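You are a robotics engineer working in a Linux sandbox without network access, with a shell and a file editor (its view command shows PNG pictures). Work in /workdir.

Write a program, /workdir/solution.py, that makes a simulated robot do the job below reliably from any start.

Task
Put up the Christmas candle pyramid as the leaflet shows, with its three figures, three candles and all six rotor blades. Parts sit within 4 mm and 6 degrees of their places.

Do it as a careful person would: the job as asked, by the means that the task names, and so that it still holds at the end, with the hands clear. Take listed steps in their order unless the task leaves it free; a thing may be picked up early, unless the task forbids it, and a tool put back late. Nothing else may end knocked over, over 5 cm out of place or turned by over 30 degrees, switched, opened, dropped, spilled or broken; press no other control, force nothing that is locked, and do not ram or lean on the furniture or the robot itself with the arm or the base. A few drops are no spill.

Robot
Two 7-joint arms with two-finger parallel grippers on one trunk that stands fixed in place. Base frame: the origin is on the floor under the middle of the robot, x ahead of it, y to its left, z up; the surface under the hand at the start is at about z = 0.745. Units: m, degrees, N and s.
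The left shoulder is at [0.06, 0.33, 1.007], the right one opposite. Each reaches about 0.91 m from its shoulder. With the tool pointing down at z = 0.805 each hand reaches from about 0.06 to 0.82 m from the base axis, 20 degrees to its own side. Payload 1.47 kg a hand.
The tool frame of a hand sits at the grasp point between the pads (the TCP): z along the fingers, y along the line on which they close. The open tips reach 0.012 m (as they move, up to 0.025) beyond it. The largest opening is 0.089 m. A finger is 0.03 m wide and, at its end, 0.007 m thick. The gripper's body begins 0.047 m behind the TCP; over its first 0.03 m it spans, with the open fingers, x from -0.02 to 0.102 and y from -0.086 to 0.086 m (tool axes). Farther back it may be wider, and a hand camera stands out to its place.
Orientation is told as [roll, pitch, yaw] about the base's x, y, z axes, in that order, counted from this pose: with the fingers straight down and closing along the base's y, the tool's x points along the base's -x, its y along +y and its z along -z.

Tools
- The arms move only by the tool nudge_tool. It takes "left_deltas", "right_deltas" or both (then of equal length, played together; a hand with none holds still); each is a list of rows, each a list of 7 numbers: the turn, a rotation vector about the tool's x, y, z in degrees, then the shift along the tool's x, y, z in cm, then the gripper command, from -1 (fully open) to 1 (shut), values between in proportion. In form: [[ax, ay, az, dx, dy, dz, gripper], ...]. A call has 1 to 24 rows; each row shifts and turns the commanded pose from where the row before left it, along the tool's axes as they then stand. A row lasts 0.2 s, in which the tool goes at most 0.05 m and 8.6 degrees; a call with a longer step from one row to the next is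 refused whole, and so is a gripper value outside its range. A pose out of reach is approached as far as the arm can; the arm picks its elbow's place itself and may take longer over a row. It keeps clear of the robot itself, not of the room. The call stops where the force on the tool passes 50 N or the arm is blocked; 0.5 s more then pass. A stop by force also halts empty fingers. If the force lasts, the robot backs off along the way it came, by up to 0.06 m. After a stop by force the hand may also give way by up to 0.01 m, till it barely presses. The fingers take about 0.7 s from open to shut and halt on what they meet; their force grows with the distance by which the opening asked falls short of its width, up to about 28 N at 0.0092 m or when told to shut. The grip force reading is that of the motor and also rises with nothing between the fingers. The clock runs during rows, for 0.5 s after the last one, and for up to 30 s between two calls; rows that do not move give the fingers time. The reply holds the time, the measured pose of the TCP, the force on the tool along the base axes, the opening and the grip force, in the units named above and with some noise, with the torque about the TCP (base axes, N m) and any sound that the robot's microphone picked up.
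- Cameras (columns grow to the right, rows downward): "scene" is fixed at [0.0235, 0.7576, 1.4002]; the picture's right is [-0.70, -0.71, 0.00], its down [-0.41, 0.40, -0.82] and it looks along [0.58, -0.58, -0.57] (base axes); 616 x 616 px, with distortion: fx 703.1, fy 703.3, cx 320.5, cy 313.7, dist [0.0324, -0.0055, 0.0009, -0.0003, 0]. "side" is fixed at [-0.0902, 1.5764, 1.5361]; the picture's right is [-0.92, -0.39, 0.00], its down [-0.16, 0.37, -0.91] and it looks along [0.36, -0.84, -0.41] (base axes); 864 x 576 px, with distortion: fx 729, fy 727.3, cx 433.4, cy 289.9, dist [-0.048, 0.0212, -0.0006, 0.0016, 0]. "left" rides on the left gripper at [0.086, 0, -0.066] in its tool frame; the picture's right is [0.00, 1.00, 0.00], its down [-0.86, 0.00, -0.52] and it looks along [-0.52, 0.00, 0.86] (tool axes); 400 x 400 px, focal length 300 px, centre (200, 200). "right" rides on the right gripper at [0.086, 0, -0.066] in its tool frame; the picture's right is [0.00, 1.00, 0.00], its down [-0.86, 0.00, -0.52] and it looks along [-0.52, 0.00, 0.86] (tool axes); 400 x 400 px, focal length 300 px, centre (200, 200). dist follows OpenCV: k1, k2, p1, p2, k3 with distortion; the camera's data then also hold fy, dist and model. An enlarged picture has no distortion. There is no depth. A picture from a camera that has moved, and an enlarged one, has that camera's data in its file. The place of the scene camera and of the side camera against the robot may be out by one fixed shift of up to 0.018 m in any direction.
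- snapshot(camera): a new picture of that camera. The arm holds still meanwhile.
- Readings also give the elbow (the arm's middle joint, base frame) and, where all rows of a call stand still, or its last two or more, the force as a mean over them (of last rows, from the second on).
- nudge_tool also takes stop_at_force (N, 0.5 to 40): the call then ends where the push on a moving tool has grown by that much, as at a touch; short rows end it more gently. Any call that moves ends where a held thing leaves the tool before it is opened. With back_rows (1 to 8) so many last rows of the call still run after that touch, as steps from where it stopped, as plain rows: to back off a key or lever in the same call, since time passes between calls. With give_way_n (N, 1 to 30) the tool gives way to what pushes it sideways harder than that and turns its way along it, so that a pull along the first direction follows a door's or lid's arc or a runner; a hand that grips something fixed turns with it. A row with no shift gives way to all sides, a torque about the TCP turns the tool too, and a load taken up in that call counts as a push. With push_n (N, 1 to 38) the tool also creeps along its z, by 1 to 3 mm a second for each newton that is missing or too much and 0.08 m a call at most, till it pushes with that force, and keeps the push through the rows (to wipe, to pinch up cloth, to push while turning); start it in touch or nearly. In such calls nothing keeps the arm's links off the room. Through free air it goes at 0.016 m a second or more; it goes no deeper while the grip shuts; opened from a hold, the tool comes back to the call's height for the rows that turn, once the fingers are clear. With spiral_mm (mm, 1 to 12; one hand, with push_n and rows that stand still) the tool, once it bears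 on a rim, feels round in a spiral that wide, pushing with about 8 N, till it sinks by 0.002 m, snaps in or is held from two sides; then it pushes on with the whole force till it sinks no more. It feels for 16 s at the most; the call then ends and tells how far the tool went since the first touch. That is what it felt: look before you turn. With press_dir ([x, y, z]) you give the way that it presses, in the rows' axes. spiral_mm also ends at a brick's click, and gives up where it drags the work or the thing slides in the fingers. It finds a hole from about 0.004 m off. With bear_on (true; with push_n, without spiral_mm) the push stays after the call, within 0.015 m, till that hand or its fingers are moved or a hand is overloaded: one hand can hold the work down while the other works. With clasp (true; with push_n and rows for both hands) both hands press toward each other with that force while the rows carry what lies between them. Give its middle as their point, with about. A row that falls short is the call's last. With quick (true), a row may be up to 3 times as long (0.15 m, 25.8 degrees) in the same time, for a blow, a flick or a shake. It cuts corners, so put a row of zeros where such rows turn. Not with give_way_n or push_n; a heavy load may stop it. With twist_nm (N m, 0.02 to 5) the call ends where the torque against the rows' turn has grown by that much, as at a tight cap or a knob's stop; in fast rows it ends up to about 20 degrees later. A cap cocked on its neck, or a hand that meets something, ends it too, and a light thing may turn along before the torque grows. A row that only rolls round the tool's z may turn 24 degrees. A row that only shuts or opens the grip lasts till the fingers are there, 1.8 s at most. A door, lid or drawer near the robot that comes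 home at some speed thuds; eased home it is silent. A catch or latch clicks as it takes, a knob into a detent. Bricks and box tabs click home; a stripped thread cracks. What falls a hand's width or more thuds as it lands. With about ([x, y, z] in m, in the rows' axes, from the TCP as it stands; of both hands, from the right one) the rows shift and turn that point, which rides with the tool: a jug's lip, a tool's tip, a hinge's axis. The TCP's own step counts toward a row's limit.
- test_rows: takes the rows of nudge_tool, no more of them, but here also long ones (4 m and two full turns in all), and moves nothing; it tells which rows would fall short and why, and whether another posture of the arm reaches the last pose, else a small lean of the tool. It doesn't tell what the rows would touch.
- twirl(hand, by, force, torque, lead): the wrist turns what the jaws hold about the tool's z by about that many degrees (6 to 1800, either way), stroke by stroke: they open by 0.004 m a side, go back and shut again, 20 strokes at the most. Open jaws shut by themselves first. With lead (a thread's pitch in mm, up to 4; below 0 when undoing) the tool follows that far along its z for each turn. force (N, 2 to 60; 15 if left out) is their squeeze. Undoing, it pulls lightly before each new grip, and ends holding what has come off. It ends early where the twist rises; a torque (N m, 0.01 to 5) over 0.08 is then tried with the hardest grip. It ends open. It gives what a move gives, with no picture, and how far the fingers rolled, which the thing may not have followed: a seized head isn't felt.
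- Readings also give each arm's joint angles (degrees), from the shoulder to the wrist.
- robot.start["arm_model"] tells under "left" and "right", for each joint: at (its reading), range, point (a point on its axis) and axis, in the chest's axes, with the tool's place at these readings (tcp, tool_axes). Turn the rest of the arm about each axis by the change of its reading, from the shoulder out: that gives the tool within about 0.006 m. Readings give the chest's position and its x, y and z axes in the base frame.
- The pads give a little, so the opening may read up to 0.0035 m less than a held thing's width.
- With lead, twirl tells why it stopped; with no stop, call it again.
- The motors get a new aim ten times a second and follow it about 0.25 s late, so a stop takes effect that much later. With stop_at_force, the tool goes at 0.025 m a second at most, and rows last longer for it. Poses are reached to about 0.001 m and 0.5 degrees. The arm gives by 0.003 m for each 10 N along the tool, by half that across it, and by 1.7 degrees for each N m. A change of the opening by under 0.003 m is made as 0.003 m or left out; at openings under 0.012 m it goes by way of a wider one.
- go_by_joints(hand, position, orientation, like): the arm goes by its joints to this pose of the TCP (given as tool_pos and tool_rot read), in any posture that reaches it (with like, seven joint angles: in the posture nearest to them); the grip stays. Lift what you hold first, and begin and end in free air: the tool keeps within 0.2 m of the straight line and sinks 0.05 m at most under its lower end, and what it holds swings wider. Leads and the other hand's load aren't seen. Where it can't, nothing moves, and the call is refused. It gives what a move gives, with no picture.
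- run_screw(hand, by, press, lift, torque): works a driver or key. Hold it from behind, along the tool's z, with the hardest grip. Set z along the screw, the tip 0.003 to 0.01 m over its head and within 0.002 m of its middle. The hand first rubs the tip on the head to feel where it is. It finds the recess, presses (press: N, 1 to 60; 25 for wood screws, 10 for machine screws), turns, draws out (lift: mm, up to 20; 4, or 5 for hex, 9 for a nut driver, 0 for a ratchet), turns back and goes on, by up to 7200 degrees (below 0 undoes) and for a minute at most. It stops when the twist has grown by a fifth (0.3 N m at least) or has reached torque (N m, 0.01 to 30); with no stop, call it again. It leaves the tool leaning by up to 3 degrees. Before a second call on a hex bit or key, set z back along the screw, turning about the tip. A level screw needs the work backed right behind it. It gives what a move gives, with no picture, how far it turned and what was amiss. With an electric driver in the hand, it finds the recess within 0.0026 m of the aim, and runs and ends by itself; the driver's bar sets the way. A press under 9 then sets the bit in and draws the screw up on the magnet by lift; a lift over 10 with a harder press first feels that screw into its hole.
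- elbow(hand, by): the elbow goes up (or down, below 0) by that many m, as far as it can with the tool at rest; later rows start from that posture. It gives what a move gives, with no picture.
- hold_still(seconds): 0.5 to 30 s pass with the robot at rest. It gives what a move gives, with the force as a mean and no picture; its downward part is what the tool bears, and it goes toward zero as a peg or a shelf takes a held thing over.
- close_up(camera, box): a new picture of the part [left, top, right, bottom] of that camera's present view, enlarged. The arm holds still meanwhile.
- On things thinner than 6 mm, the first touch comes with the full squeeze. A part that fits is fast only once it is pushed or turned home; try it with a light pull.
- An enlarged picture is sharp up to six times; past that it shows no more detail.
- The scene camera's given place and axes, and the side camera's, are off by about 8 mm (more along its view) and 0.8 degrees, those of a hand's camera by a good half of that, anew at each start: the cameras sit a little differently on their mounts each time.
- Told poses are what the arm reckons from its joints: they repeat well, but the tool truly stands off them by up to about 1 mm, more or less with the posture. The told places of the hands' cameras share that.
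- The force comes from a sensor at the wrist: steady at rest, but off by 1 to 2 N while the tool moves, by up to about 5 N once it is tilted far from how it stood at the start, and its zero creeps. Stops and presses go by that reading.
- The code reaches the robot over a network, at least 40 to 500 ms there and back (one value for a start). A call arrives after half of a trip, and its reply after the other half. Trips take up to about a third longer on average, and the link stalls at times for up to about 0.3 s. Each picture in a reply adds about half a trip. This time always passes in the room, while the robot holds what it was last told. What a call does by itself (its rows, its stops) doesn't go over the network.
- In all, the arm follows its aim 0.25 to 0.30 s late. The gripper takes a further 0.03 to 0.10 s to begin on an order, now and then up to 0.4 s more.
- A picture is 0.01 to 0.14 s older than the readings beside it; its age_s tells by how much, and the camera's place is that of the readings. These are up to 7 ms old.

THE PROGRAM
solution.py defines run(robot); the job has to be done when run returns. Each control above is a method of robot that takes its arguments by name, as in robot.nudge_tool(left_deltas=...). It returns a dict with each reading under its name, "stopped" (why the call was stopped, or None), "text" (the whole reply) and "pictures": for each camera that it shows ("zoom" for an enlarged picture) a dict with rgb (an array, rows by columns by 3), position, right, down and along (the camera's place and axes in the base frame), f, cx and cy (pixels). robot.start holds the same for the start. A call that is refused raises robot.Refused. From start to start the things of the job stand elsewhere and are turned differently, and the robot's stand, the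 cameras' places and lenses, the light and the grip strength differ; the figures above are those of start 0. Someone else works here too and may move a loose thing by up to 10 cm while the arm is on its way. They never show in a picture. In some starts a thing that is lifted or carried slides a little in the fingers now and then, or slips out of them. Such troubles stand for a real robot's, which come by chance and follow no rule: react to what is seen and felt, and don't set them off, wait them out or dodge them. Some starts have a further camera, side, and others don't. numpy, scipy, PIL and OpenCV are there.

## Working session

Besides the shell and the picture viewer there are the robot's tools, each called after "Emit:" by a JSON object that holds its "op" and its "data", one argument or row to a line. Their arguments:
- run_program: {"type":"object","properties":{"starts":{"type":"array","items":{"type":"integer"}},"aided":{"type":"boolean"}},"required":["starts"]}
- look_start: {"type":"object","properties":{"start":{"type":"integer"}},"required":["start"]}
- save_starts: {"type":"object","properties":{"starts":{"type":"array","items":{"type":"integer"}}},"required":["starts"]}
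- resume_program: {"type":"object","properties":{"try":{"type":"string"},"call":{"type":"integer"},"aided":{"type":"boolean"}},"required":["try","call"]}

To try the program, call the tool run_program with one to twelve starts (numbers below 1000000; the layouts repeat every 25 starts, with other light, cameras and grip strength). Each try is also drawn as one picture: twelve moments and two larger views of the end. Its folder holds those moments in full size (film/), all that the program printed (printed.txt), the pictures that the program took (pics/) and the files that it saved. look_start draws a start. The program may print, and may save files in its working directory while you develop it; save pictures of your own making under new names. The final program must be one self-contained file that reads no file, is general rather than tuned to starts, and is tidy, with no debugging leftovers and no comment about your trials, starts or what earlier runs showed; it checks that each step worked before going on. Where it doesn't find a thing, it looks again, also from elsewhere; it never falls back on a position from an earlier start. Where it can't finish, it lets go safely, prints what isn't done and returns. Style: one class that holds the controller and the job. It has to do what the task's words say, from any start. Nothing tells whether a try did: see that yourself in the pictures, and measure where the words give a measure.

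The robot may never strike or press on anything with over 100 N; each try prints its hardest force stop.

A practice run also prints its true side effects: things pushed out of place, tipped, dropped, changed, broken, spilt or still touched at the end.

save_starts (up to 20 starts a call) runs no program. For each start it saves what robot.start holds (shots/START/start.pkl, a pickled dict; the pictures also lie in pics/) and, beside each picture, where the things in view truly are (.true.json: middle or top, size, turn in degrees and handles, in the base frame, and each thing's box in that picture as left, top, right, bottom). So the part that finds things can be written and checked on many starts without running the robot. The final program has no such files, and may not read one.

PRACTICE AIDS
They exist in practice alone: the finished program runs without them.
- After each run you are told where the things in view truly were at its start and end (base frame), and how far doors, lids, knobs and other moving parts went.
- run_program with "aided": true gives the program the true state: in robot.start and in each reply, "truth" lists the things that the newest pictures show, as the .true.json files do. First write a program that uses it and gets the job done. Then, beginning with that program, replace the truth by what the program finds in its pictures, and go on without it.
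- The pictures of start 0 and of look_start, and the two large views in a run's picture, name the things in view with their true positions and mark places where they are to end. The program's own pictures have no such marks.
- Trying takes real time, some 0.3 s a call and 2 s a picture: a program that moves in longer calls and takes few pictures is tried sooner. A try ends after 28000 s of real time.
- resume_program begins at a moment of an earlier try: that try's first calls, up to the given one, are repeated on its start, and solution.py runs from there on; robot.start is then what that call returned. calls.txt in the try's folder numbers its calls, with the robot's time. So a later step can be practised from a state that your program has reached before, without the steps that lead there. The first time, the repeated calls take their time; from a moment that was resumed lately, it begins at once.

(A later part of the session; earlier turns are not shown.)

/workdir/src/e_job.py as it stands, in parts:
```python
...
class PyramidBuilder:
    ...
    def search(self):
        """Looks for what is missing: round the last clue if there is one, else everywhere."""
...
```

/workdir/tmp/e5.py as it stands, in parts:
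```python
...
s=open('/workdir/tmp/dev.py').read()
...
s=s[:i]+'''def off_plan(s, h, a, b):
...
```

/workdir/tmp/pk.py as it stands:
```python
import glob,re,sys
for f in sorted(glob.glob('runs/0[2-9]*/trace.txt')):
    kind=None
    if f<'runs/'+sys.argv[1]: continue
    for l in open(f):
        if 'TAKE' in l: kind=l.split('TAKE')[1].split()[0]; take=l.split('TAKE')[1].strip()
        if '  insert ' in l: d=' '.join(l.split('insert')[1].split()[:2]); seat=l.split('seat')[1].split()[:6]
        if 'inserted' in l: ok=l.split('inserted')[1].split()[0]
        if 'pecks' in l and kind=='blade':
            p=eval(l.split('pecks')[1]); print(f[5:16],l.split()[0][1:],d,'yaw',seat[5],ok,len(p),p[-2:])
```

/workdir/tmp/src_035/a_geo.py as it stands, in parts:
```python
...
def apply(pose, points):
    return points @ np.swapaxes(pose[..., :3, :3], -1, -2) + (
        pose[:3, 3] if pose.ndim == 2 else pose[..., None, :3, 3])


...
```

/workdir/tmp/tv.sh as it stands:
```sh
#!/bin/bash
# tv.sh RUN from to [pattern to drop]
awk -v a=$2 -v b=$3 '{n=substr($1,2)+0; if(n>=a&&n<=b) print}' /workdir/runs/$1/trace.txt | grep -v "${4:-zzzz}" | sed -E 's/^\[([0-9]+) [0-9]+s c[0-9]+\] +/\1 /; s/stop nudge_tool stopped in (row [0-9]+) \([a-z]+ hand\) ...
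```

View /workdir/tmp/a.png

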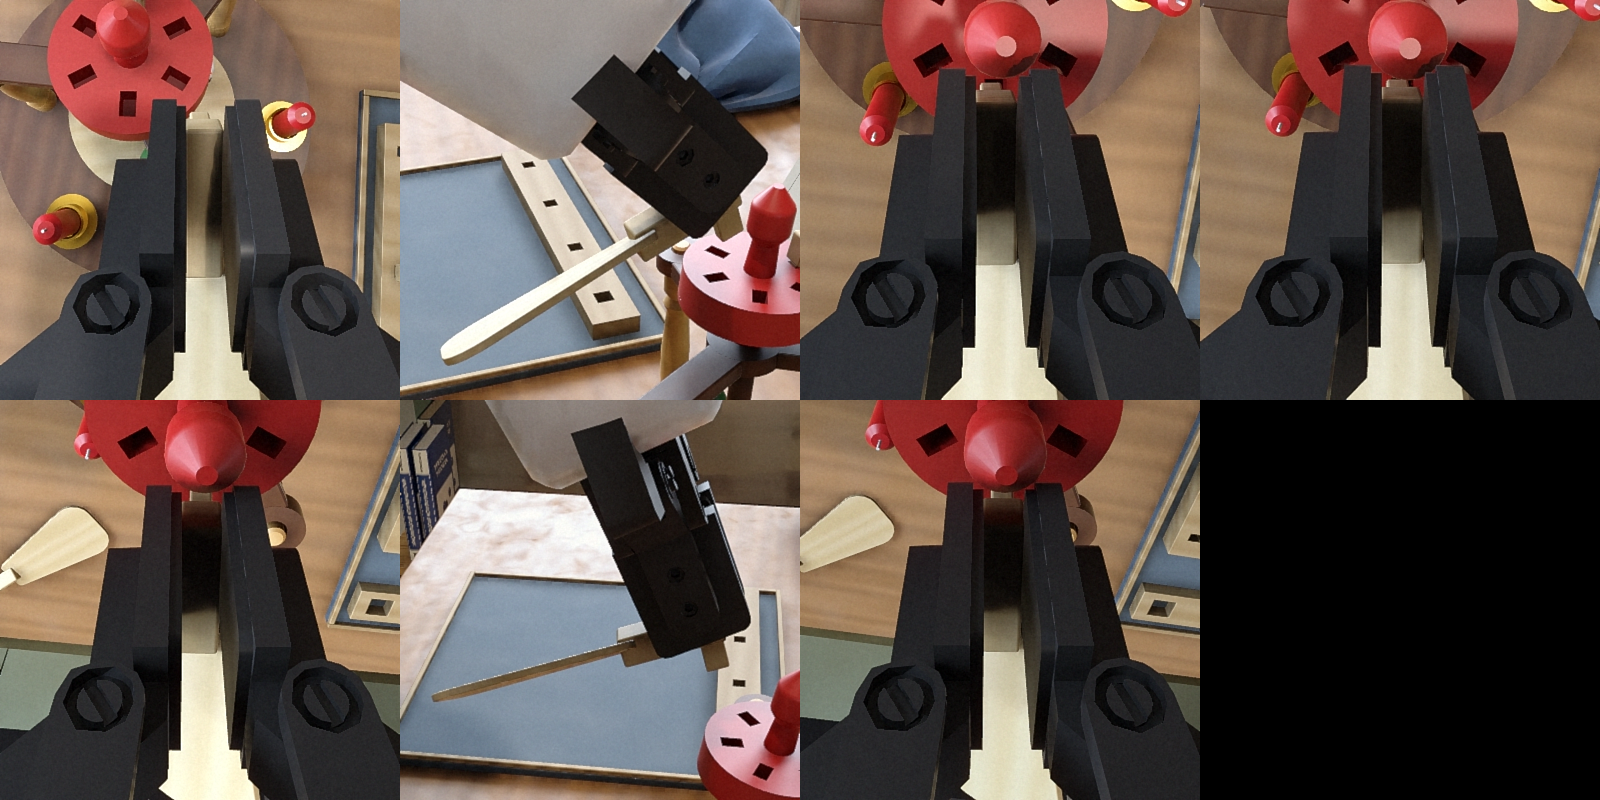

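```bash
cd /workdir; python3 tmp/pk.py 025 > tmp/pk.txt; python3 - <<'E'
import re,collections
st=collections.defaultdict(lambda:[0,0,0,0])
for l in open('/workdir/tmp/pk.txt'):
    m=re.match(r'(\S+) (\d+) az(-?\d+) lean(\d+) yaw (\S+) (True|False) (\d+)',l)
    if not m: continue
    az,lean,yaw,ok,n=int(m[3]),int(m[4]),float(m[5]),m[6]=='True',int(m[7])
    d=abs((az-yaw+180)%360-180)
    way='same' if d<60 else 'opp' if d>120 else 'x'
    k=(way,lean//10*10)
    st[k][0]+=1; st[k][1]+=ok and n<=2; st[k][2]+=ok
for k in sorted(st): print(k,st[k])
E
grep -n "TAKE blade" runs/035_start75/trace.txt | cut -c1-220; grep -c . tmp/pk.txt
```

```text
('opp', 0) [9, 5, 6, 0]
('opp', 10) [33, 18, 23, 0]
('opp', 20) [11, 8, 9, 0]
('opp', 30) [16, 16, 16, 0]
('opp', 40) [60, 55, 59, 0]
('opp', 50) [3, 1, 2, 0]
('opp', 60) [1, 0, 0, 0]
('same', 0) [3, 1, 1, 0]
('same', 10) [3, 3, 3, 0]
('same', 20) [14, 13, 14, 0]
('same', 30) [21, 20, 21, 0]
('same', 40) [27, 26, 26, 0]
('same', 50) [4, 4, 4, 0]
('same', 60) [2, 2, 2, 0]
('x', 0) [1, 0, 0, 0]
417:[633 1071s c184] TAKE blade 711.9 -200.6 763.8 -31.6 12.3 -8.6 left cost 3.9 w9 s4 az-42 lean42 
468:[695 1192s c195] TAKE blade 699.2 -71.0 764.5 -27.7 11.3 35.9 left cost 3.0 w9 s4 az-23 lean30 
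517:[729 1255s c205] TAKE blade 566.4 -16.5 764.4 -1.4 2.0 -89.9 left cost 3.2 w9 s4 az95 lean17 camlow 
696:[832 1468s c258] TAKE blade 540.9 89.9 752.3 -79.0 -6.8 38.4 left cost 9.3 w13 s4 az-77 lean20 camlow STOP 471.7 242.6 758.4 -32.0 10.0 -45.0
706:[855 1510s c262] TAKE blade 470.8 243.2 757.1 -31.9 9.9 -44.9 left cost 2.4 w9 s4 az176 lean47 
840:[1013 1815s c288] TAKE blade 632.6 -16.1 764.7 -0.6 2.4 -89.8 left cost 4.1 w9 s4 az95 lean7 
965:[1168 2125s c309] TAKE blade 566.8 -138.5 764.6 0.1 2.2 -90.1 right cost 3.8 w9 s4 az90 lean47 
1011:[1203 2182s c319] TAKE blade 633.0 -138.4 765.8 1.3 3.2 -89.7 right cost 4.0 w9 s4 az89 lean48 
1058:[1235 2237s c332] TAKE blade 711.1 -202.1 764.5 -31.8 11.8 -9.0 right cost 4.9 w9 s4 az-55 lean37 
1116:[1280 2319s c350] TAKE blade 507.0 520.6 763.7 -32.0 9.9 -90.1 left cost 6.2 w9 s4 az-122 lean45 
1171:[1337 2427s c372] TAKE blade 468.4 244.8 756.3 -33.8 7.7 -48.9 left cost 6.0 w9 s4 az-93 lean41 
208
```

```bash
cd /workdir; cat tmp/dev.py | head -150; grep -v "^ *$" tmp/pk.txt | awk '$7=="False" || $8>2' | cut -c1-130
```

```text
# ======================================================== development only
import pickle, time, traceback, base64, zlib
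TRACE = open('trace.txt', 'w'); PICS = []; FITS = []; T0 = time.time(); CALLS = [0]; B = [None]; TRUTH = {}
def p6(T): return ' '.join(f'{v:.1f}' for v in np.r_[T[:3, 3] * 1e3, Rotation.from_matrix(T[:3, :3]).as_euler('xyz', degrees=True)])
def log(*a): print(f'[{CALLS[0]} {time.time() - T0:.0f}s c{time.process_time():.0f}]', *a, file=TRACE, flush=True)
class Proxy:
    def __init__(s, r): s.r = r; s.start = r.start; s.Refused = r.Refused
    def __getattr__(s, n):
        def call(**k):
            CALLS[0] += 1
            try: out = getattr(s.r, n)(**k)
            except s.Refused as e: CALLS[0] -= 1; log('   REFUSED', n, str(e)[:300], {a: np.round(v, 3).tolist() for a, v in k.items() if a in ('position', 'orientation', 'like')}); raise
            if out.get('stopped'): log('   stop', n, str(out['stopped'])[:70], [out[h + '_ft_force'] for h in HANDS if h + '_deltas' in k or k.get('hand') == h])
            if 'truth' in out and out['pictures']: TRUTH[CALLS[0]] = out['truth']
            heard = [l for l in out['text'].split('\n') if any(w in l for w in ('heard', 'sound', 'thud', 'click', 'crack'))]
            if heard: log('   SOUND', heard)
            return out
        return call
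NAMES = {id(s): k for k, s in SHAPES.items()}; NAMES[id(FINGER)] = 'finger'
_fit = fit; QUIET = [0]
def fit(sights, pose, spread, frame=None, others=(), search=True):
    out, sup = _fit(sights, pose, spread, frame, others, search)
    if sights and not QUIET[0] and hasattr(sights[0][0], 'n') and (NAMES[id(sights[0][1])] != 'finger' or len(sights) == 2):
        d = out @ inverse(pose); m = apply(pose @ sights[0][2], sights[0][1].middle)
        log(f'  fit#{len(FITS)}', NAMES[id(sights[0][1])], 'p', sorted({v.n for v, _, _ in sights}), f'sup {sup:.2f} by', ((apply(d, m) - m) * 1e3).round(1), Rotation.from_matrix(d[:3, :3]).as_rotvec(degrees=True).round(1), '->', p6(out))
        FITS.append(dict(sights=[(v.n, NAMES[id(s)], o) for v, s, o in sights], start=pose, pose=out, spread=spread, frame=frame, others=[(NAMES[id(s)], p) for s, p in others if id(s) in NAMES], poses={v.n: v.pose for v, _, _ in sights}))
    return out, sup
def brief(ts): return [(t.kind[:7], round(float(t.merit), 2), *(t.pose[:3, 3] * 1e3).round().astype(int).tolist(), round(tilt(t.pose))) for t in ts]
def quiet(f, tell):
    def g(*a):
        QUIET[0] += 1
        try: out = f(*a)
        finally: QUIET[0] -= 1
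        if not QUIET[0]: tell(out, *a)
        return out
    return g
detect = quiet(detect, lambda o, kind, views, *a: log('  detect', kind, [v.n for v in views][::max(1, len(views) - 1)], [b[1:] for b in brief(o[:a[2] + 1])]))
in_racks = quiet(in_racks, lambda o, *a: log('  racks', brief(o)))
appraise = quiet(appraise, lambda o, *a: log('  appraise', brief([o])))
def wrap(name, before=None, after=None):
    if not hasattr(PyramidBuilder, name): return
    old = getattr(PyramidBuilder, name)
    def new(s, *a, **k):
        if before: before(s, *a, **k)
        try: out = old(s, *a, **k)
        except Setback as e:
            if not hasattr(e, 'told'): e.told = 1; log('SETBACK in', name, ':', e)
            raise
        if after: after(s, out, *a, **k)
        return out
    setattr(PyramidBuilder, name, new)
def keep(s, v, hand, *a):
    v.n = len(PICS); PICS.append(dict(jpg=cv2.imencode('.png', v.rgb)[1], pose=v.pose, f=v.f, centre=v.centre, tool=v.tool, gap=v.gap, hand=hand, call=CALLS[0], load=(s.held[hand].kind, s.held[hand].in_hand.copy()) if s.held[hand] else None))
wrap('picture', after=keep)
wrap('calibrate', after=lambda s, o, h: log('calibrate', h, round(o[1], 2), p6(o[0])))
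def desc(T): return f'az{heading(T[:3, 2]):.0f} lean{angle_between(T[:3, 2], -UP):.0f}{"" if T[2, 0] > -.05 else " camlow"}'
wrap('take', before=lambda s, p: log('TAKE', p.thing.kind, p6(p.thing.pose), p.hand, f'cost {p.cost:.1f} w{p.width * 1e3:.0f} s{p.thing.slack * 1e3:.0f}', desc(p.thing.pose @ p.grip), '' if p.stop is None else 'STOP ' + p6(p.stop)), after=lambda s, o, p: log('  lifted gap', s.gap(p.hand), 'F', s.force(p.hand)))
def off(s, h, g): return p6(inverse(g) @ s.load_pose(h))
wrap('insert', before=lambda s, h, g: log('  insert', desc(s.tool(h)), 'seat', p6(g), 'from', off(s, h, g), 'F', s.force(h)), after=lambda s, o, h, g: log('  inserted', o, off(s, h, g), 'F', s.force(h)))
wrap('spin', before=lambda s, p, a: log('SPIN', a, p.hand, f'cost {p.cost:.1f}', desc(p.thing.pose @ p.grip)), after=lambda s, o, p, a: log('  spun', p6(p.thing.pose)))
wrap('lift', after=lambda s, o, h, idle: log('  dF', (s.force(h) - idle).round(1)))
wrap('let_go', before=lambda s, h, t, w: log('  letgo gap', s.gap(h), 'F', s.force(h)))
wrap('check_grip', after=lambda s, o, v: o or log('  SLID?'))
wrap('measure_grip', before=lambda s, vs: setattr(s.held[vs[0].side], 'was', s.held[vs[0].side].gripped), after=lambda s, o, vs: log('  MEASURED', len(vs), p6(inverse(s.held[vs[0].side].was) @ s.held[vs[0].side].gripped)))
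_slide = PyramidBuilder.slide; PECKS = []
def slide(s, h, way, step=10 * MM, touch=None):
    o = _slide(s, h, way, step, touch)
    if touch in (3.5, 7) and s.held[h] and GOAL: PECKS.append((inverse(GOAL[0]) @ s.load_pose(h))[:3, 3].dot(1e3 * np.eye(3)).round(1).tolist())
    return o
PyramidBuilder.slide = slide; GOAL = []
wrap('insert', before=lambda s, h, g: (GOAL.insert(0, g), PECKS.clear()), after=lambda s, o, h, g: log('  pecks', PECKS))
def off_plan(s, h, a, b):
    d = norm((forward(s.arms[h], np.linspace(a, b, 5)[1:])[0] - forward(s.arms[h], np.linspace(s.joints(h), b, 5)[1:])[0])[:, :3, 3]).max()
    if d > 6 * MM: log('OFF PLAN', h, round(d * 1e3), np.degrees(s.joints(h)).round(), np.degrees(a).round())
wrap('swing', before=off_plan)
wrap('wriggle', before=lambda s, h: log('WRIGGLE', s.force(h)))
wrap('put_down', before=lambda s, h: log('PUTDOWN', s.held[h].kind))
wrap('verify', after=lambda s, o, h, t, *a: log('  VERIFIED', t.kind, t.parent is not None))
wrap('enter', after=lambda s, o, t, v: any(t is x for x in s.things) and log('  ENTER', brief([t]), 'seated' if t.parent else ''))
wrap('check_rotor', before=lambda s: log('CHECK ROTOR'), after=lambda s, o: log('  rotor', p6(s.all_of('hub')[0].pose), [p6(inverse(s.all_of('hub')[0].pose @ t.seat) @ t.pose) for t in s.all_of('blade') if t.parent]))
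wrap('check_assembly', before=lambda s: log('CHECK ASSEMBLY'))
wrap('plan_shove', after=lambda s, p, t: log('SHOVE', t.kind, p6(t.pose), p and (p.hand, round(p.cost, 1), p6(p.tool), desc(p.tool), (p.push * 1e3).round())))
wrap('press_home', before=lambda s, p: log('PRESS', p.thing.kind))
wrap('search', before=lambda s: log('SEARCH', s.missing(), len(s.clues)))
wrap('lose', before=lambda s, t: log('LOSE', t.kind))
wrap('look_again', before=lambda s, t: log('LOOK AGAIN', t.kind))
for n in ('place', 'move', 'swing', 'nudge', 'outlook', 'fetch', 'check_load'): wrap(n)
def state_of(b):
    ix = {id(t): i for i, t in enumerate(b.things)}
    d = {k: v for k, v in b.__dict__.items() if k not in ('robot', 'state', 'things', 'held', 'busy_with', 'phantoms') and not callable(v)}
    d['things'] = [{**{k: v for k, v in t.__dict__.items() if k != 'shape'}, 'parent': ix.get(id(t.parent))} for t in b.things]
    d['held'] = {h: ix.get(id(t)) for h, t in b.held.items()}; d['calls'] = CALLS[0]
    return d
def checkpoint(b, tag=''):
    pickle.dump(state_of(b), open(f'ck{CALLS[0]}.pkl', 'wb')); dump(b) if len(PICS) > getattr(dump, 'n', 0) + 25 else None
def dump(b):
    dump.n = len(PICS); pickle.dump(dict(pics=PICS, fits=FITS, state=state_of(b), truth=TRUTH), open('log.pkl', 'wb'))
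def restore(robot, d):
    b = PyramidBuilder.__new__(PyramidBuilder)
    CALLS[0] = d.pop('calls'); b.__dict__.update(d); b.robot = robot; b.state = robot.start; b.busy_with = None; b.finished = False; b.phantoms = []; b.final_checks = 0; b.shaken = d.get('shaken', False)
    b.things = [Record(shape=SHAPES[t['kind']], **t) for t in d['things']]
    for t in b.things: t.slack = getattr(t, 'slack', SLACK); t.spins = getattr(t, 'spins', 0); t.presses = getattr(t, 'presses', 0); t.parent = None if t.parent is None else b.things[t.parent]
    b.held = {h: None if i is None else b.things[i] for h, i in d['held'].items()}
    return b
STEPS = [0]; SETBACKS = []
class Enough(Exception): pass
def before_step(s):
    checkpoint(s); STEPS[0] += 1
    if len(SETBACKS) >= MOST_SETBACKS or time.time() - T0 > MOST_TIME or DONE(s): raise Enough()
wrap('advance', before=before_step)
wrap('recover', before=lambda s: SETBACKS.append(1))
MOST_SETBACKS = 16; MOST_TIME = 6500; DONE = lambda s: False
def run(robot):
    robot = Proxy(robot)
    b = B[0] = restore(robot, pickle.loads(zlib.decompress(base64.b64decode(RESUME)))) if RESUME else PyramidBuilder(robot)
    if RESUME: b.get_ready = lambda: None
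    try: main(b)
    except Enough: log('ENOUGH'); print('dev stop')
    except BaseException: log(traceback.format_exc()); print(traceback.format_exc()[-300:])
    finally: dump(b); log('end')
026_start41 598 az-30 lean6 yaw 148.6 False 5 [[0.0, -1.1, 10.9], [0.5, 0.1, 11.7]]
026_start41 648 az-36 lean6 yaw 145.4 False 11 [[0.7, 0.1, 10.5], [1.3, 0.2, 10.1]]
026_start41 714 az-41 lean6 yaw 142.8 False 17 [[-1.7, -0.7, 10.3], [2.3, -0.5, 10.4]]
026_start41 790 az-63 lean7 yaw 141.3 True 20 [[-1.9, -0.7, -0.2], [-2.3, -1.1, -0.7]]
026_start41 868 az80 lean46 yaw -98.1 True 4 [[1.2, 0.9, -0.1], [0.3, 1.8, -0.6]]
026_start86 704 az100 lean43 yaw -81.9 False 5 [[1.4, -0.2, 9.4], [0.7, 0.9, 9.3]]
027_start29 624 az20 lean16 yaw -158.2 False 5 [[-0.1, -0.4, 10.3], [0.6, 0.6, 10.4]]
027_start29 817 az-35 lean60 yaw 142.9 False 5 [[1.0, -1.5, 7.4], [-0.3, 0.2, 7.4]]
027_start51 577 az22 lean16 yaw -155.3 True 4 [[0.8, -0.0, -1.0], [0.1, -0.1, -1.9]]
028_start55 771 az87 lean49 yaw -92.0 True 4 [[0.6, -0.2, 1.5], [-0.2, 0.6, 1.3]]
030_start60 604 az-16 lean15 yaw 164.0 False 5 [[0.1, 0.0, 9.3], [-1.0, 0.3, 9.9]]
030_start60 629 az-19 lean18 yaw 162.9 True 3 [[-0.5, 0.0, -0.7], [-1.3, 0.4, -1.0]]
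030_start62 669 az2 lean14 yaw -175.9 False 5 [[-0.1, -1.7, 11.1], [-0.4, -0.1, 10.7]]
030_start62 715 az3 lean15 yaw -173.7 False 9 [[-1.8, 0.6, 10.9], [0.4, -0.9, 10.8]]
030_start62 772 az2 lean16 yaw -175.1 False 13 [[-1.2, -1.0, 10.9], [-2.7, 0.4, 11.1]]
030_start83 668 az37 lean14 yaw -112.1 True 3 [[-2.1, 0.4, 0.8], [-2.6, 0.5, 0.4]]
031_start65 693 az76 lean47 yaw -102.4 True 3 [[-1.7, 0.6, -0.3], [-1.9, 1.4, -1.5]]
031_start67 693 az33 lean30 yaw 35.2 True 3 [[0.4, -0.3, -1.4], [1.9, -0.0, -1.7]]
031_start89 867 az10 lean21 yaw -170.1 False 5 [[-0.5, -0.8, 8.9], [-0.2, 1.1, 8.9]]
031_start89 913 az11 lean18 yaw -170.0 False 9 [[-0.7, 0.4, 11.7], [1.0, -0.6, 11.0]]
031_start89 971 az12 lean19 yaw -169.3 False 13 [[-1.9, -1.9, 10.5], [-2.9, 0.2, 10.5]]
032_start69 852 az93 lean40 yaw -88.6 True 3 [[-1.4, 0.2, 0.7], [-1.0, 0.2, -1.2]]
032_start92 595 az7 lean25 yaw -174.2 True 3 [[-1.0, -0.6, 1.7], [-1.2, -0.4, 1.6]]
033_start79 854 az-37 lean56 yaw 142.5 False 5 [[0.8, -1.2, 7.7], [0.0, 0.2, 7.9]]
035_start75 687 az-56 lean48 yaw -55.7 False 5 [[-0.4, 1.2, 6.8], [0.8, -1.1, 7.2]]
035_start75 770 az5 lean10 yaw -175.4 True 3 [[0.7, 0.2, 5.1], [0.4, -0.1, 4.7]]
035_start75 905 az6 lean20 yaw -174.2 False 5 [[-0.6, -0.1, 10.7], [-0.8, 1.4, 10.7]]
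035_start75 949 az11 lean18 yaw -172.3 False 9 [[-1.2, 1.7, 11.5], [1.3, -0.6, 10.2]]
035_start75 1005 az5 lean18 yaw -173.9 False 13 [[-1.8, -0.7, 11.5], [-2.4, 1.3, 11.6]]
035_start75 1053 az146 lean1 yaw -172.5 False 5 [[0.2, -1.1, 10.8], [-0.5, 0.9, 11.0]]
035_start75 1097 az139 lean1 yaw -169.7 False 9 [[-1.3, 1.5, 12.8], [0.7, -0.6, 12.4]]
035_start75 1154 az-53 lean0 yaw -168.9 False 13 [[-2.4, -0.8, 12.8], [-2.8, 0.4, 13.0]]
035_start77 658 az92 lean52 yaw -81.6 True 3 [[-1.6, 0.7, -0.1], [-2.1, 2.1, -1.7]]
035_start77 711 az51 lean21 yaw 38.7 True 5 [[0.8, 1.4, -1.5], [1.4, 1.1, -2.4]]
035_start81 627 az59 lean14 yaw -122.6 False 5 [[-0.1, -0.9, 10.1], [-0.6, 0.6, 10.0]]
035_start81 662 az57 lean14 yaw -124.5 True 7 [[-2.4, -0.0, 1.3], [-2.5, 0.7, 0.4]]
```

```bash
cd /workdir; cat > tmp/pk2.py <<'E'
import glob,re,sys,collections,numpy as np
from scipy.spatial.transform import Rotation as R
st=collections.defaultdict(list)
for f in sorted(glob.glob('runs/0[2-9]*/trace.txt')):
    kind=None; nb=0
    if f<'runs/'+sys.argv[1]: continue
    for l in open(f):
        if 'TAKE' in l: kind=l.split('TAKE')[1].split()[0]; first=True
        if '  insert ' in l:
            m=re.search(r'az(-?\d+) lean(\d+)( camlow)? seat (.*) from',l); az,lean=np.radians([int(m[1]),int(m[2])]); s=list(map(float,m[4].split()))
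            z=R.from_euler('xyz',s[3:],degrees=True).inv().apply([np.sin(lean)*np.cos(az),np.sin(lean)*np.sin(az),-np.cos(lean)])
            p=np.degrees(np.arctan2(-z[0],-z[2])); low=bool(m[3]); hubtilt=s[4]
        if 'inserted' in l: ok=l.split('inserted')[1].split()[0]=='True'
        if 'pecks' in l and kind=='blade':
            pk=eval(l.split('pecks')[1])
            if first: st[(int(round((p-5)/10)*10+5),low,'high' if hubtilt<-2.5 else 'other')].append(len(pk)-1 if ok else 'X')
            first=False
for k in sorted(st): print(k,''.join(map(str,st[k])))
E
python3 tmp/pk2.py 026
```

```text
(-55, False, 'high') 11
(-45, False, 'high') 1111
(-45, False, 'other') X1
(-35, False, 'high') 11111111111111111111111111111111
(-35, False, 'other') 111111111
(-25, False, 'high') 11121
(-25, False, 'other') 11111
(-15, False, 'high') 1111111114
(-15, False, 'other') 11
(5, False, 'high') 1X
(5, False, 'other') X11
(15, False, 'high') 11211X
(15, False, 'other') 1X31X1X11111
(15, True, 'high') 111112
(15, True, 'other') 111
(25, False, 'high') 1X
(25, False, 'other') 11X21111
(35, False, 'high') 1111
(35, False, 'other') 111111
(45, False, 'high') 111111111111112111111111
(45, False, 'other') 113X11111111111111112111111111111112111
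(55, False, 'high') 13
(55, False, 'other') 1XX
```

```bash
cd /workdir; grep -n "SETBACK\|TAKE blade\|SOUND\|SEARCH\|ENTER\|PUTDOWN\|SHOVE\|SPIN" runs/035_start81/trace.txt | tail -32 | cut -c1-200; W=170 tmp/tv.sh 035_start81 860 960 'xxx' | grep -v "hub p" | head -80
```

```text
473:[627 1110s c173] SETBACK in place : the blade did not go in
529:[665 1203s c184] TAKE blade 566.5 -239.1 765.6 -2.2 3.0 -89.6 right cost 3.5 w9 s4 az93 lean48 
577:[700 1282s c200] SPIN -30 right cost 2.1 az32 lean33
582:[715 1311s c201] TAKE blade 632.3 -117.0 766.5 -1.9 3.3 -89.5 right cost 3.4 w9 s4 az92 lean48 
628:[746 1384s c219] SPIN -60 right cost 2.7 az75 lean32
633:[761 1417s c221] TAKE blade 566.2 -116.9 766.5 -1.5 3.2 -89.4 right cost 3.5 w9 s4 az92 lean48 
679:[793 1488s c241] TAKE blade 801.7 -122.9 758.0 -3.0 3.8 157.3 right cost 7.8 w9 s4 az-17 lean29 STOP 530.4 -309.1 764.4 -32.0 10.0 0.0
684:[809 1517s c243] PUTDOWN blade
687:[811 1522s c244] SETBACK in check_load : the blade slipped out of the fingers
688:[811 1522s c244] SEARCH ['blade'] 1
692:[821 1542s c251]   ENTER [('blade', 0.28, 747, -234, 765, 34)] 
731:[844 1593s c265] SPIN -90 right cost 3.1 az78 lean32
736:[864 1640s c269] SPIN -30 right cost 2.6 az47 lean26
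742:[880 1668s c272] TAKE blade 747.5 -234.2 764.6 -33.0 8.2 143.8 right cost 3.9 w9 s4 az-10 lean61 
748:[890 1681s c274] SETBACK in take : the blade lies the other way up
749:[890 1688s c281] TAKE blade 744.3 -238.7 771.0 148.1 8.5 143.6 right cost 15.7 w9 s4 az17 lean39 camlow STOP 496.8 71.4 760.5 148.0 6.0 90.0
756:[907 1715s c282] PUTDOWN blade
758:[916 1742s c291] TAKE blade 497.5 71.4 758.9 147.9 5.9 90.0 right cost 8.0 w9 s2 az49 lean41 STOP 596.4 -326.0 841.3 -0.0 70.0 90.0
764:[922 1753s c292] SETBACK in take : the blade lies the other way up
765:[922 1760s c299] TAKE blade 501.4 70.7 750.4 -31.7 5.2 88.9 left cost 11.2 w13 s4 az80 lean10 STOP 515.9 326.5 764.4 -32.0 10.0 -45.0
772:[932 1780s c300] SETBACK in take : the blade lies the other way up
773:[932 1784s c304] TAKE blade 495.7 69.7 758.5 149.0 5.5 88.9 right cost 11.2 w9 s2 az49 lean41 STOP 596.4 -326.0 841.3 -0.0 70.0 90.0
781:[950 1810s c305] PUTDOWN blade
784:[961 1838s c310] SEARCH ['blade'] 1
788:[972 1856s c314]   ENTER [('blade', 0.34, 619, -388, 759, 33)] 
789:[972 1861s c319] TAKE blade 619.4 -388.4 758.7 -32.4 4.0 102.4 right cost 8.0 w13 s4 az90 lean11 STOP 576.3 -287.3 764.4 -32.0 10.0 0.0
796:[987 1886s c321] PUTDOWN blade
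799:[996 1901s c321] TAKE blade 576.7 -287.7 770.0 -32.1 9.9 0.1 left cost 2.9 w9 s4 az-44 lean39 
805:[1005 1912s c323] SETBACK in take : the blade lies otherwise than it seemed
806:[1005 1921s c331] TAKE blade 574.2 -278.2 762.2 -33.4 8.9 -6.6 left cost 9.4 w13 s4 az-11 lean36 STOP 547.6 340.9 764.4 -32.0 10.0 -90.0
813:[1020 1944s c333] PUTDOWN blade
816:[1030 1969s c336] TAKE blade 547.6 341.0 763.1 -32.0 9.6 -89.9 left cost 3.8 w9 s4 az-134 lean39 
862 letgo gap 0.016 F [ 0.7 -0.6 2.2]
864 spun 680.9 58.0 889.9 -4.3 4.1 55.1
864 SPIN -30 right cost 2.6 az47 lean26
878 letgo gap 0.016 F [ 0.8 -0.8 0.7]
880 spun 683.3 59.1 889.4 -4.8 2.7 25.4
880 TAKE blade 747.5 -234.2 764.6 -33.0 8.2 143.8 right cost 3.9 w9 s4 az-10 lean61 
885 fit#479 blade p [178] sup 0.85 by [ 1. -0.8 -1.8] [ 0.7 -1.9 -0.1] -> 748.3 -235.1 763.8 -34.8 9.4 143.4
890 fit#480 blade p [178, 179] sup 0.84 by [ 0.1 -0. -0.6] [-1.7 2.3 -0.2] -> 748.5 -235.1 762.4 -32.0 8.5 143.6
890 fit#481 blade p [178, 179] sup 0.65 by [1.9 0.3 0.1] [-1.3 -6.9 -0.6] -> 749.4 -235.0 761.7 -35.2 14.8 142.4
890 fit#482 blade p [178, 179] sup 0.83 by [ 0. -0. -0.] [-0.1 0.2 0. ] -> 748.6 -235.1 762.3 -31.8 8.4 143.6
890 fit#483 blade p [178, 179] sup 0.88 by [ 0. 0.1 -0.1] [-0.1 0.1 0. ] -> 744.3 -238.7 771.0 148.1 8.5 143.6
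890 SETBACK in take : the blade lies the other way up
890 TAKE blade 744.3 -238.7 771.0 148.1 8.5 143.6 right cost 15.7 w9 s4 az17 lean39 camlow STOP 496.8 71.4 760.5 148.0 6.0 90.0
898 fit#484 blade p [180] sup 0.86 by [-0.9 0.8 -1.5] [1.3 0.1 0.6] -> 743.7 -237.7 768.8 147.2 7.6 144.1
900 fit#485 blade p [180, 181] sup 0.82 by [-0.3 0.3 0.6] [-1. 1. 0.] -> 743.5 -237.2 769.2 148.6 7.3 144.3
900 fit#486 blade p [180, 181] sup 0.82 by [-0. 0. 0.] [-0. 0. 0.] -> 743.5 -237.2 769.2 148.6 7.3 144.3
900 fit#487 blade p [180, 181] sup 0.82 by [-0. -0.1 0.1] [-0.2 -0.1 -0.1] -> 747.5 -233.6 760.6 -31.3 7.5 144.2
907 dF [-0.2 0.1 -0.1]
907 lifted gap 0.0092 F [ 0.5 -1.1 0.2]
907 PUTDOWN blade
914 letgo gap 0.0092 F [ 1. -1.5 3.2]
916 TAKE blade 497.5 71.4 758.9 147.9 5.9 90.0 right cost 8.0 w9 s2 az49 lean41 STOP 596.4 -326.0 841.3 -0.0 70.0 90.0
920 fit#488 blade p [182] sup 0.89 by [-0.3 0.2 0.2] [ 0.3 0.5 -1.3] -> 496.2 71.6 758.9 148.4 5.6 88.8
920 fit#489 blade p [182] sup 0.89 by [-0.3 0. 0. ] [-0.1 0.3 -0.1] -> 495.9 71.7 759.6 148.8 5.8 88.6
922 fit#490 blade p [182, 183] sup 0.90 by [-0.1 0. 0.1] [ 0.6 -0.4 0.3] -> 496.0 71.6 759.1 148.4 5.1 89.0
922 fit#491 blade p [182, 183] sup 0.89 by [ 0. 0. -0.] [ 0. -0. 0.] -> 496.0 71.6 759.1 148.4 5.1 89.0
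922 fit#492 blade p [182, 183] sup 0.91 by [-0. 0. 0.] [-0. -0.1 -0. ] -> 501.4 70.7 750.4 -31.7 5.2 88.9
922 SETBACK in take : the blade lies the other way up
922 TAKE blade 501.4 70.7 750.4 -31.7 5.2 88.9 left cost 11.2 w13 s4 az80 lean10 STOP 515.9 326.5 764.4 -32.0 10.0 -45.0
930 fit#493 blade p [184] sup 0.81 by [-0. -1.9 -0.6] [-0.3 0.3 0. ] -> 501.3 68.8 750.0 -31.3 5.5 89.0
930 fit#494 blade p [184] sup 0.65 by [0.6 2.3 0.1] [ 4.5 -0.7 -0.8] -> 501.3 71.1 752.0 -31.9 1.0 88.1
932 fit#495 blade p [184, 185] sup 0.81 by [-0.3 -0.1 -0.4] [-0.1 0.6 -0.1] -> 500.9 68.7 749.7 -30.7 5.6 88.9
932 fit#496 blade p [184, 185] sup 0.64 by [-0.6 2.1 0. ] [3.8 1. 0.7] -> 500.9 70.8 752.5 -29.7 1.8 89.6
932 fit#497 blade p [184, 185] sup 0.81 by [-0. 0. -0.] [-0.1 0.1 -0. ] -> 500.9 68.7 749.7 -30.6 5.6 88.9
932 fit#498 blade p [184, 185] sup 0.88 by [-0. 0. -0.1] [ 0. -0.3 0.1] -> 495.7 69.7 758.5 149.0 5.5 88.9
932 SETBACK in take : the blade lies the other way up
932 TAKE blade 495.7 69.7 758.5 149.0 5.5 88.9 right cost 11.2 w9 s2 az49 lean41 STOP 596.4 -326.0 841.3 -0.0 70.0 90.0
941 fit#499 blade p [186] sup 0.90 by [1. 2. 0.6] [-0.2 -0.3 -0.3] -> 496.4 71.7 759.2 148.7 5.7 88.6
941 fit#500 blade p [186] sup 0.91 by [-0.2 0.1 0. ] [-0.5 0.1 -0.3] -> 496.0 71.9 760.0 148.7 6.2 88.3
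943 fit#501 blade p [186, 187] sup 0.84 by [-0.2 -0.2 -0.6] [ 1.3 -0.8 1. ] -> 496.4 71.5 758.3 147.9 4.9 89.2
943 fit#502 blade p [186, 187] sup 0.84 by [ 0.1 -0. -0.1] [ 0.1 -0. 0.1] -> 496.6 71.5 758.1 147.9 4.8 89.3
943 fit#503 blade p [186, 187] sup 0.84 by [ 0. 0. -0.] [-0.1 -0.2 -0.1] -> 501.9 70.7 749.6 -32.3 5.0 89.1
950 dF [ 0.1 -0.1 -0.2]
950 lifted gap 0.0092 F [ 0.6 -1.2 0.5]
950 PUTDOWN blade
959 letgo gap 0.0092 F [ 0.4 -1.5 3.3]
```

```bash
cd /workdir; grep -n "exact" src/*.py; cat tmp/ed.py; cat tmp/fake.py | head -60
```

```text
src/d_grip.py:35:def rod_grips(low, high, width, exact=True):
src/d_grip.py:36:    """Grips across a round part, with the pads on its band from low to high (mm); inexact ones only move it aside."""
src/d_grip.py:38:    pitches = range(-135, 136, 15) if exact else (*range(-135, -44, 15), *range(45, 136, 15))
src/d_grip.py:39:    asides = (-12.5, -6.5, 0, 6.5, 12.5) if exact else (-9, 0, 9)
src/d_grip.py:46:            grips.append(Record(pose=pose, width=width * MM, cost=cost + min(((pitch - 25) / 65) ** 2, 2), exact=exact))
src/d_grip.py:64:            grips.append(Record(pose=rolled @ pose, width=across, exact=not roll,
src/e_job.py:674:        """Charts of the open seats; only exact grips will do there."""
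src/e_job.py:676:        inexact = np.where([grip.exact for grip in GRIPS[thing.kind]], 0, np.inf)[:, None]
src/e_job.py:677:        return [self.chart(thing, holder.pose @ seat, SEATS[thing.kind].free + 0.02, extra + inexact, True)
src/e_job.py:819:        """Finds a thing's exact pose from two views on the way to the planned grip; False if it is not there."""
import re
def sub(path, old, new):
    s=open(path).read(); assert s.count(old)==1,(old[:80],s.count(old)); open(path,'w').write(s.replace(old,new))
def method(name, new, path='/workdir/src/e_job.py'):
    """replace a method (new may hold several); empty removes it"""
    s=open(path).read(); m=re.search(r'^    def '+name+r'\(.*?(?=^    def |^    # -----|^\n\ndef |\Z)',s,re.S|re.M); assert m,name
    open(path,'w').write(s[:m.start()]+(new.strip('\n')+'\n'+('' if s[m.end():].startswith('\n\ndef ') else '\n') if new else '')+s[m.end():])
J='/workdir/src/e_job.py'
exec(open('/workdir/tmp/o.py').read())
def desc(T): return f'az{heading(T[:3, 2]):.0f} ln{angle_between(T[:3, 2], -UP):.0f}{"" if T[2, 0] > -.05 else "L"}'
class Fake:
    class Refused(Exception): pass
    def __init__(s,layout):
        s.start=pickle.load(open(f'/workdir/shots/{layout%25}/start.pkl','rb')); s.arms={h:arm_chain(s.start,h) for h in HANDS}
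        s.q={h:np.radians(s.start[h+'_joint angles']) for h in HANDS}; s.gap=dict.fromkeys(HANDS,WIDEST); s.n=0; s.talk=False; s.width=None; s.hops=[]
    def pose(s,h): return forward(s.arms[h],s.q[h][None])[0][0]
    def reply(s,stopped=None):
        s.n+=1; d={'stopped':stopped}
        for h in HANDS:
            T=s.pose(h); d|={h+'_tool_pos':T[:3,3],h+'_tool_rot':Rotation.from_matrix((T@TOOL_DOWN)[:3,:3]).as_euler('xyz',degrees=True),h+'_joint angles':np.degrees(s.q[h]),h+'_finger_gap':s.gap[h],h+'_ft_force':[0,0,0]}
        return d
    def nudge_tool(s,**k):
        h=[h for h in HANDS if h+'_deltas' in k][0]; T=s.pose(h); rows=np.array(k[h+'_deltas'])
        for r in rows: T=T@screw(np.r_[r[3:6]/100,np.radians(r[:3])])
        s.gap[h]=(1-rows[-1,6])/2*WIDEST if rows[-1,6]<1 else s.width
        if np.abs(rows[:,:6]).max()>0:
            arm=s.arms[h]; wide=Record(**{**arm.__dict__,'low':arm.low-0.09,'high':arm.high+0.09}); q,c=solve(wide,T,s.q[h])
            if np.isinf(c[0]): print('   SHORT',h,p6(T).round(),np.degrees(s.q[h]).round()); return s.reply('short')
            s.q[h]=q[0]
        return s.reply()
    def go_by_joints(s,hand,position,orientation,like):
        s.hops.append((hand,s.q[hand],np.radians(like),s.q[HANDS[hand=='left']]))
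        if s.talk: print('  hop',s.n+1,hand,np.degrees(s.q[hand]).round(),'->',np.round(like),(np.array(position)*1e3).round())
        s.q[hand]=np.radians(like); return s.reply()
def restore(path,layout):
    d=pickle.load(open(path,'rb')); r=Fake(layout); b=PyramidBuilder(r); r.n=d.pop('calls'); b.__dict__.update(d)
    b.things=[Record(shape=SHAPES[t['kind']],**t) for t in d['things']]
    for t in b.things: t.slack=getattr(t,'slack',SLACK); t.spins=getattr(t,'spins',0); t.presses=getattr(t,'presses',0); t.parent=None if t.parent is None else b.things[t.parent]
    b.held={h:None if i is None else b.things[i] for h,i in d['held'].items()}
    for h in HANDS:
        r.q[h]=solve(b.arms[h],b.aim[h])[0][0]; r.gap[h]=b.held[h].width if b.held[h] else b.opening[h]
    r.n-=1; b.state=r.reply(); return r,b
```

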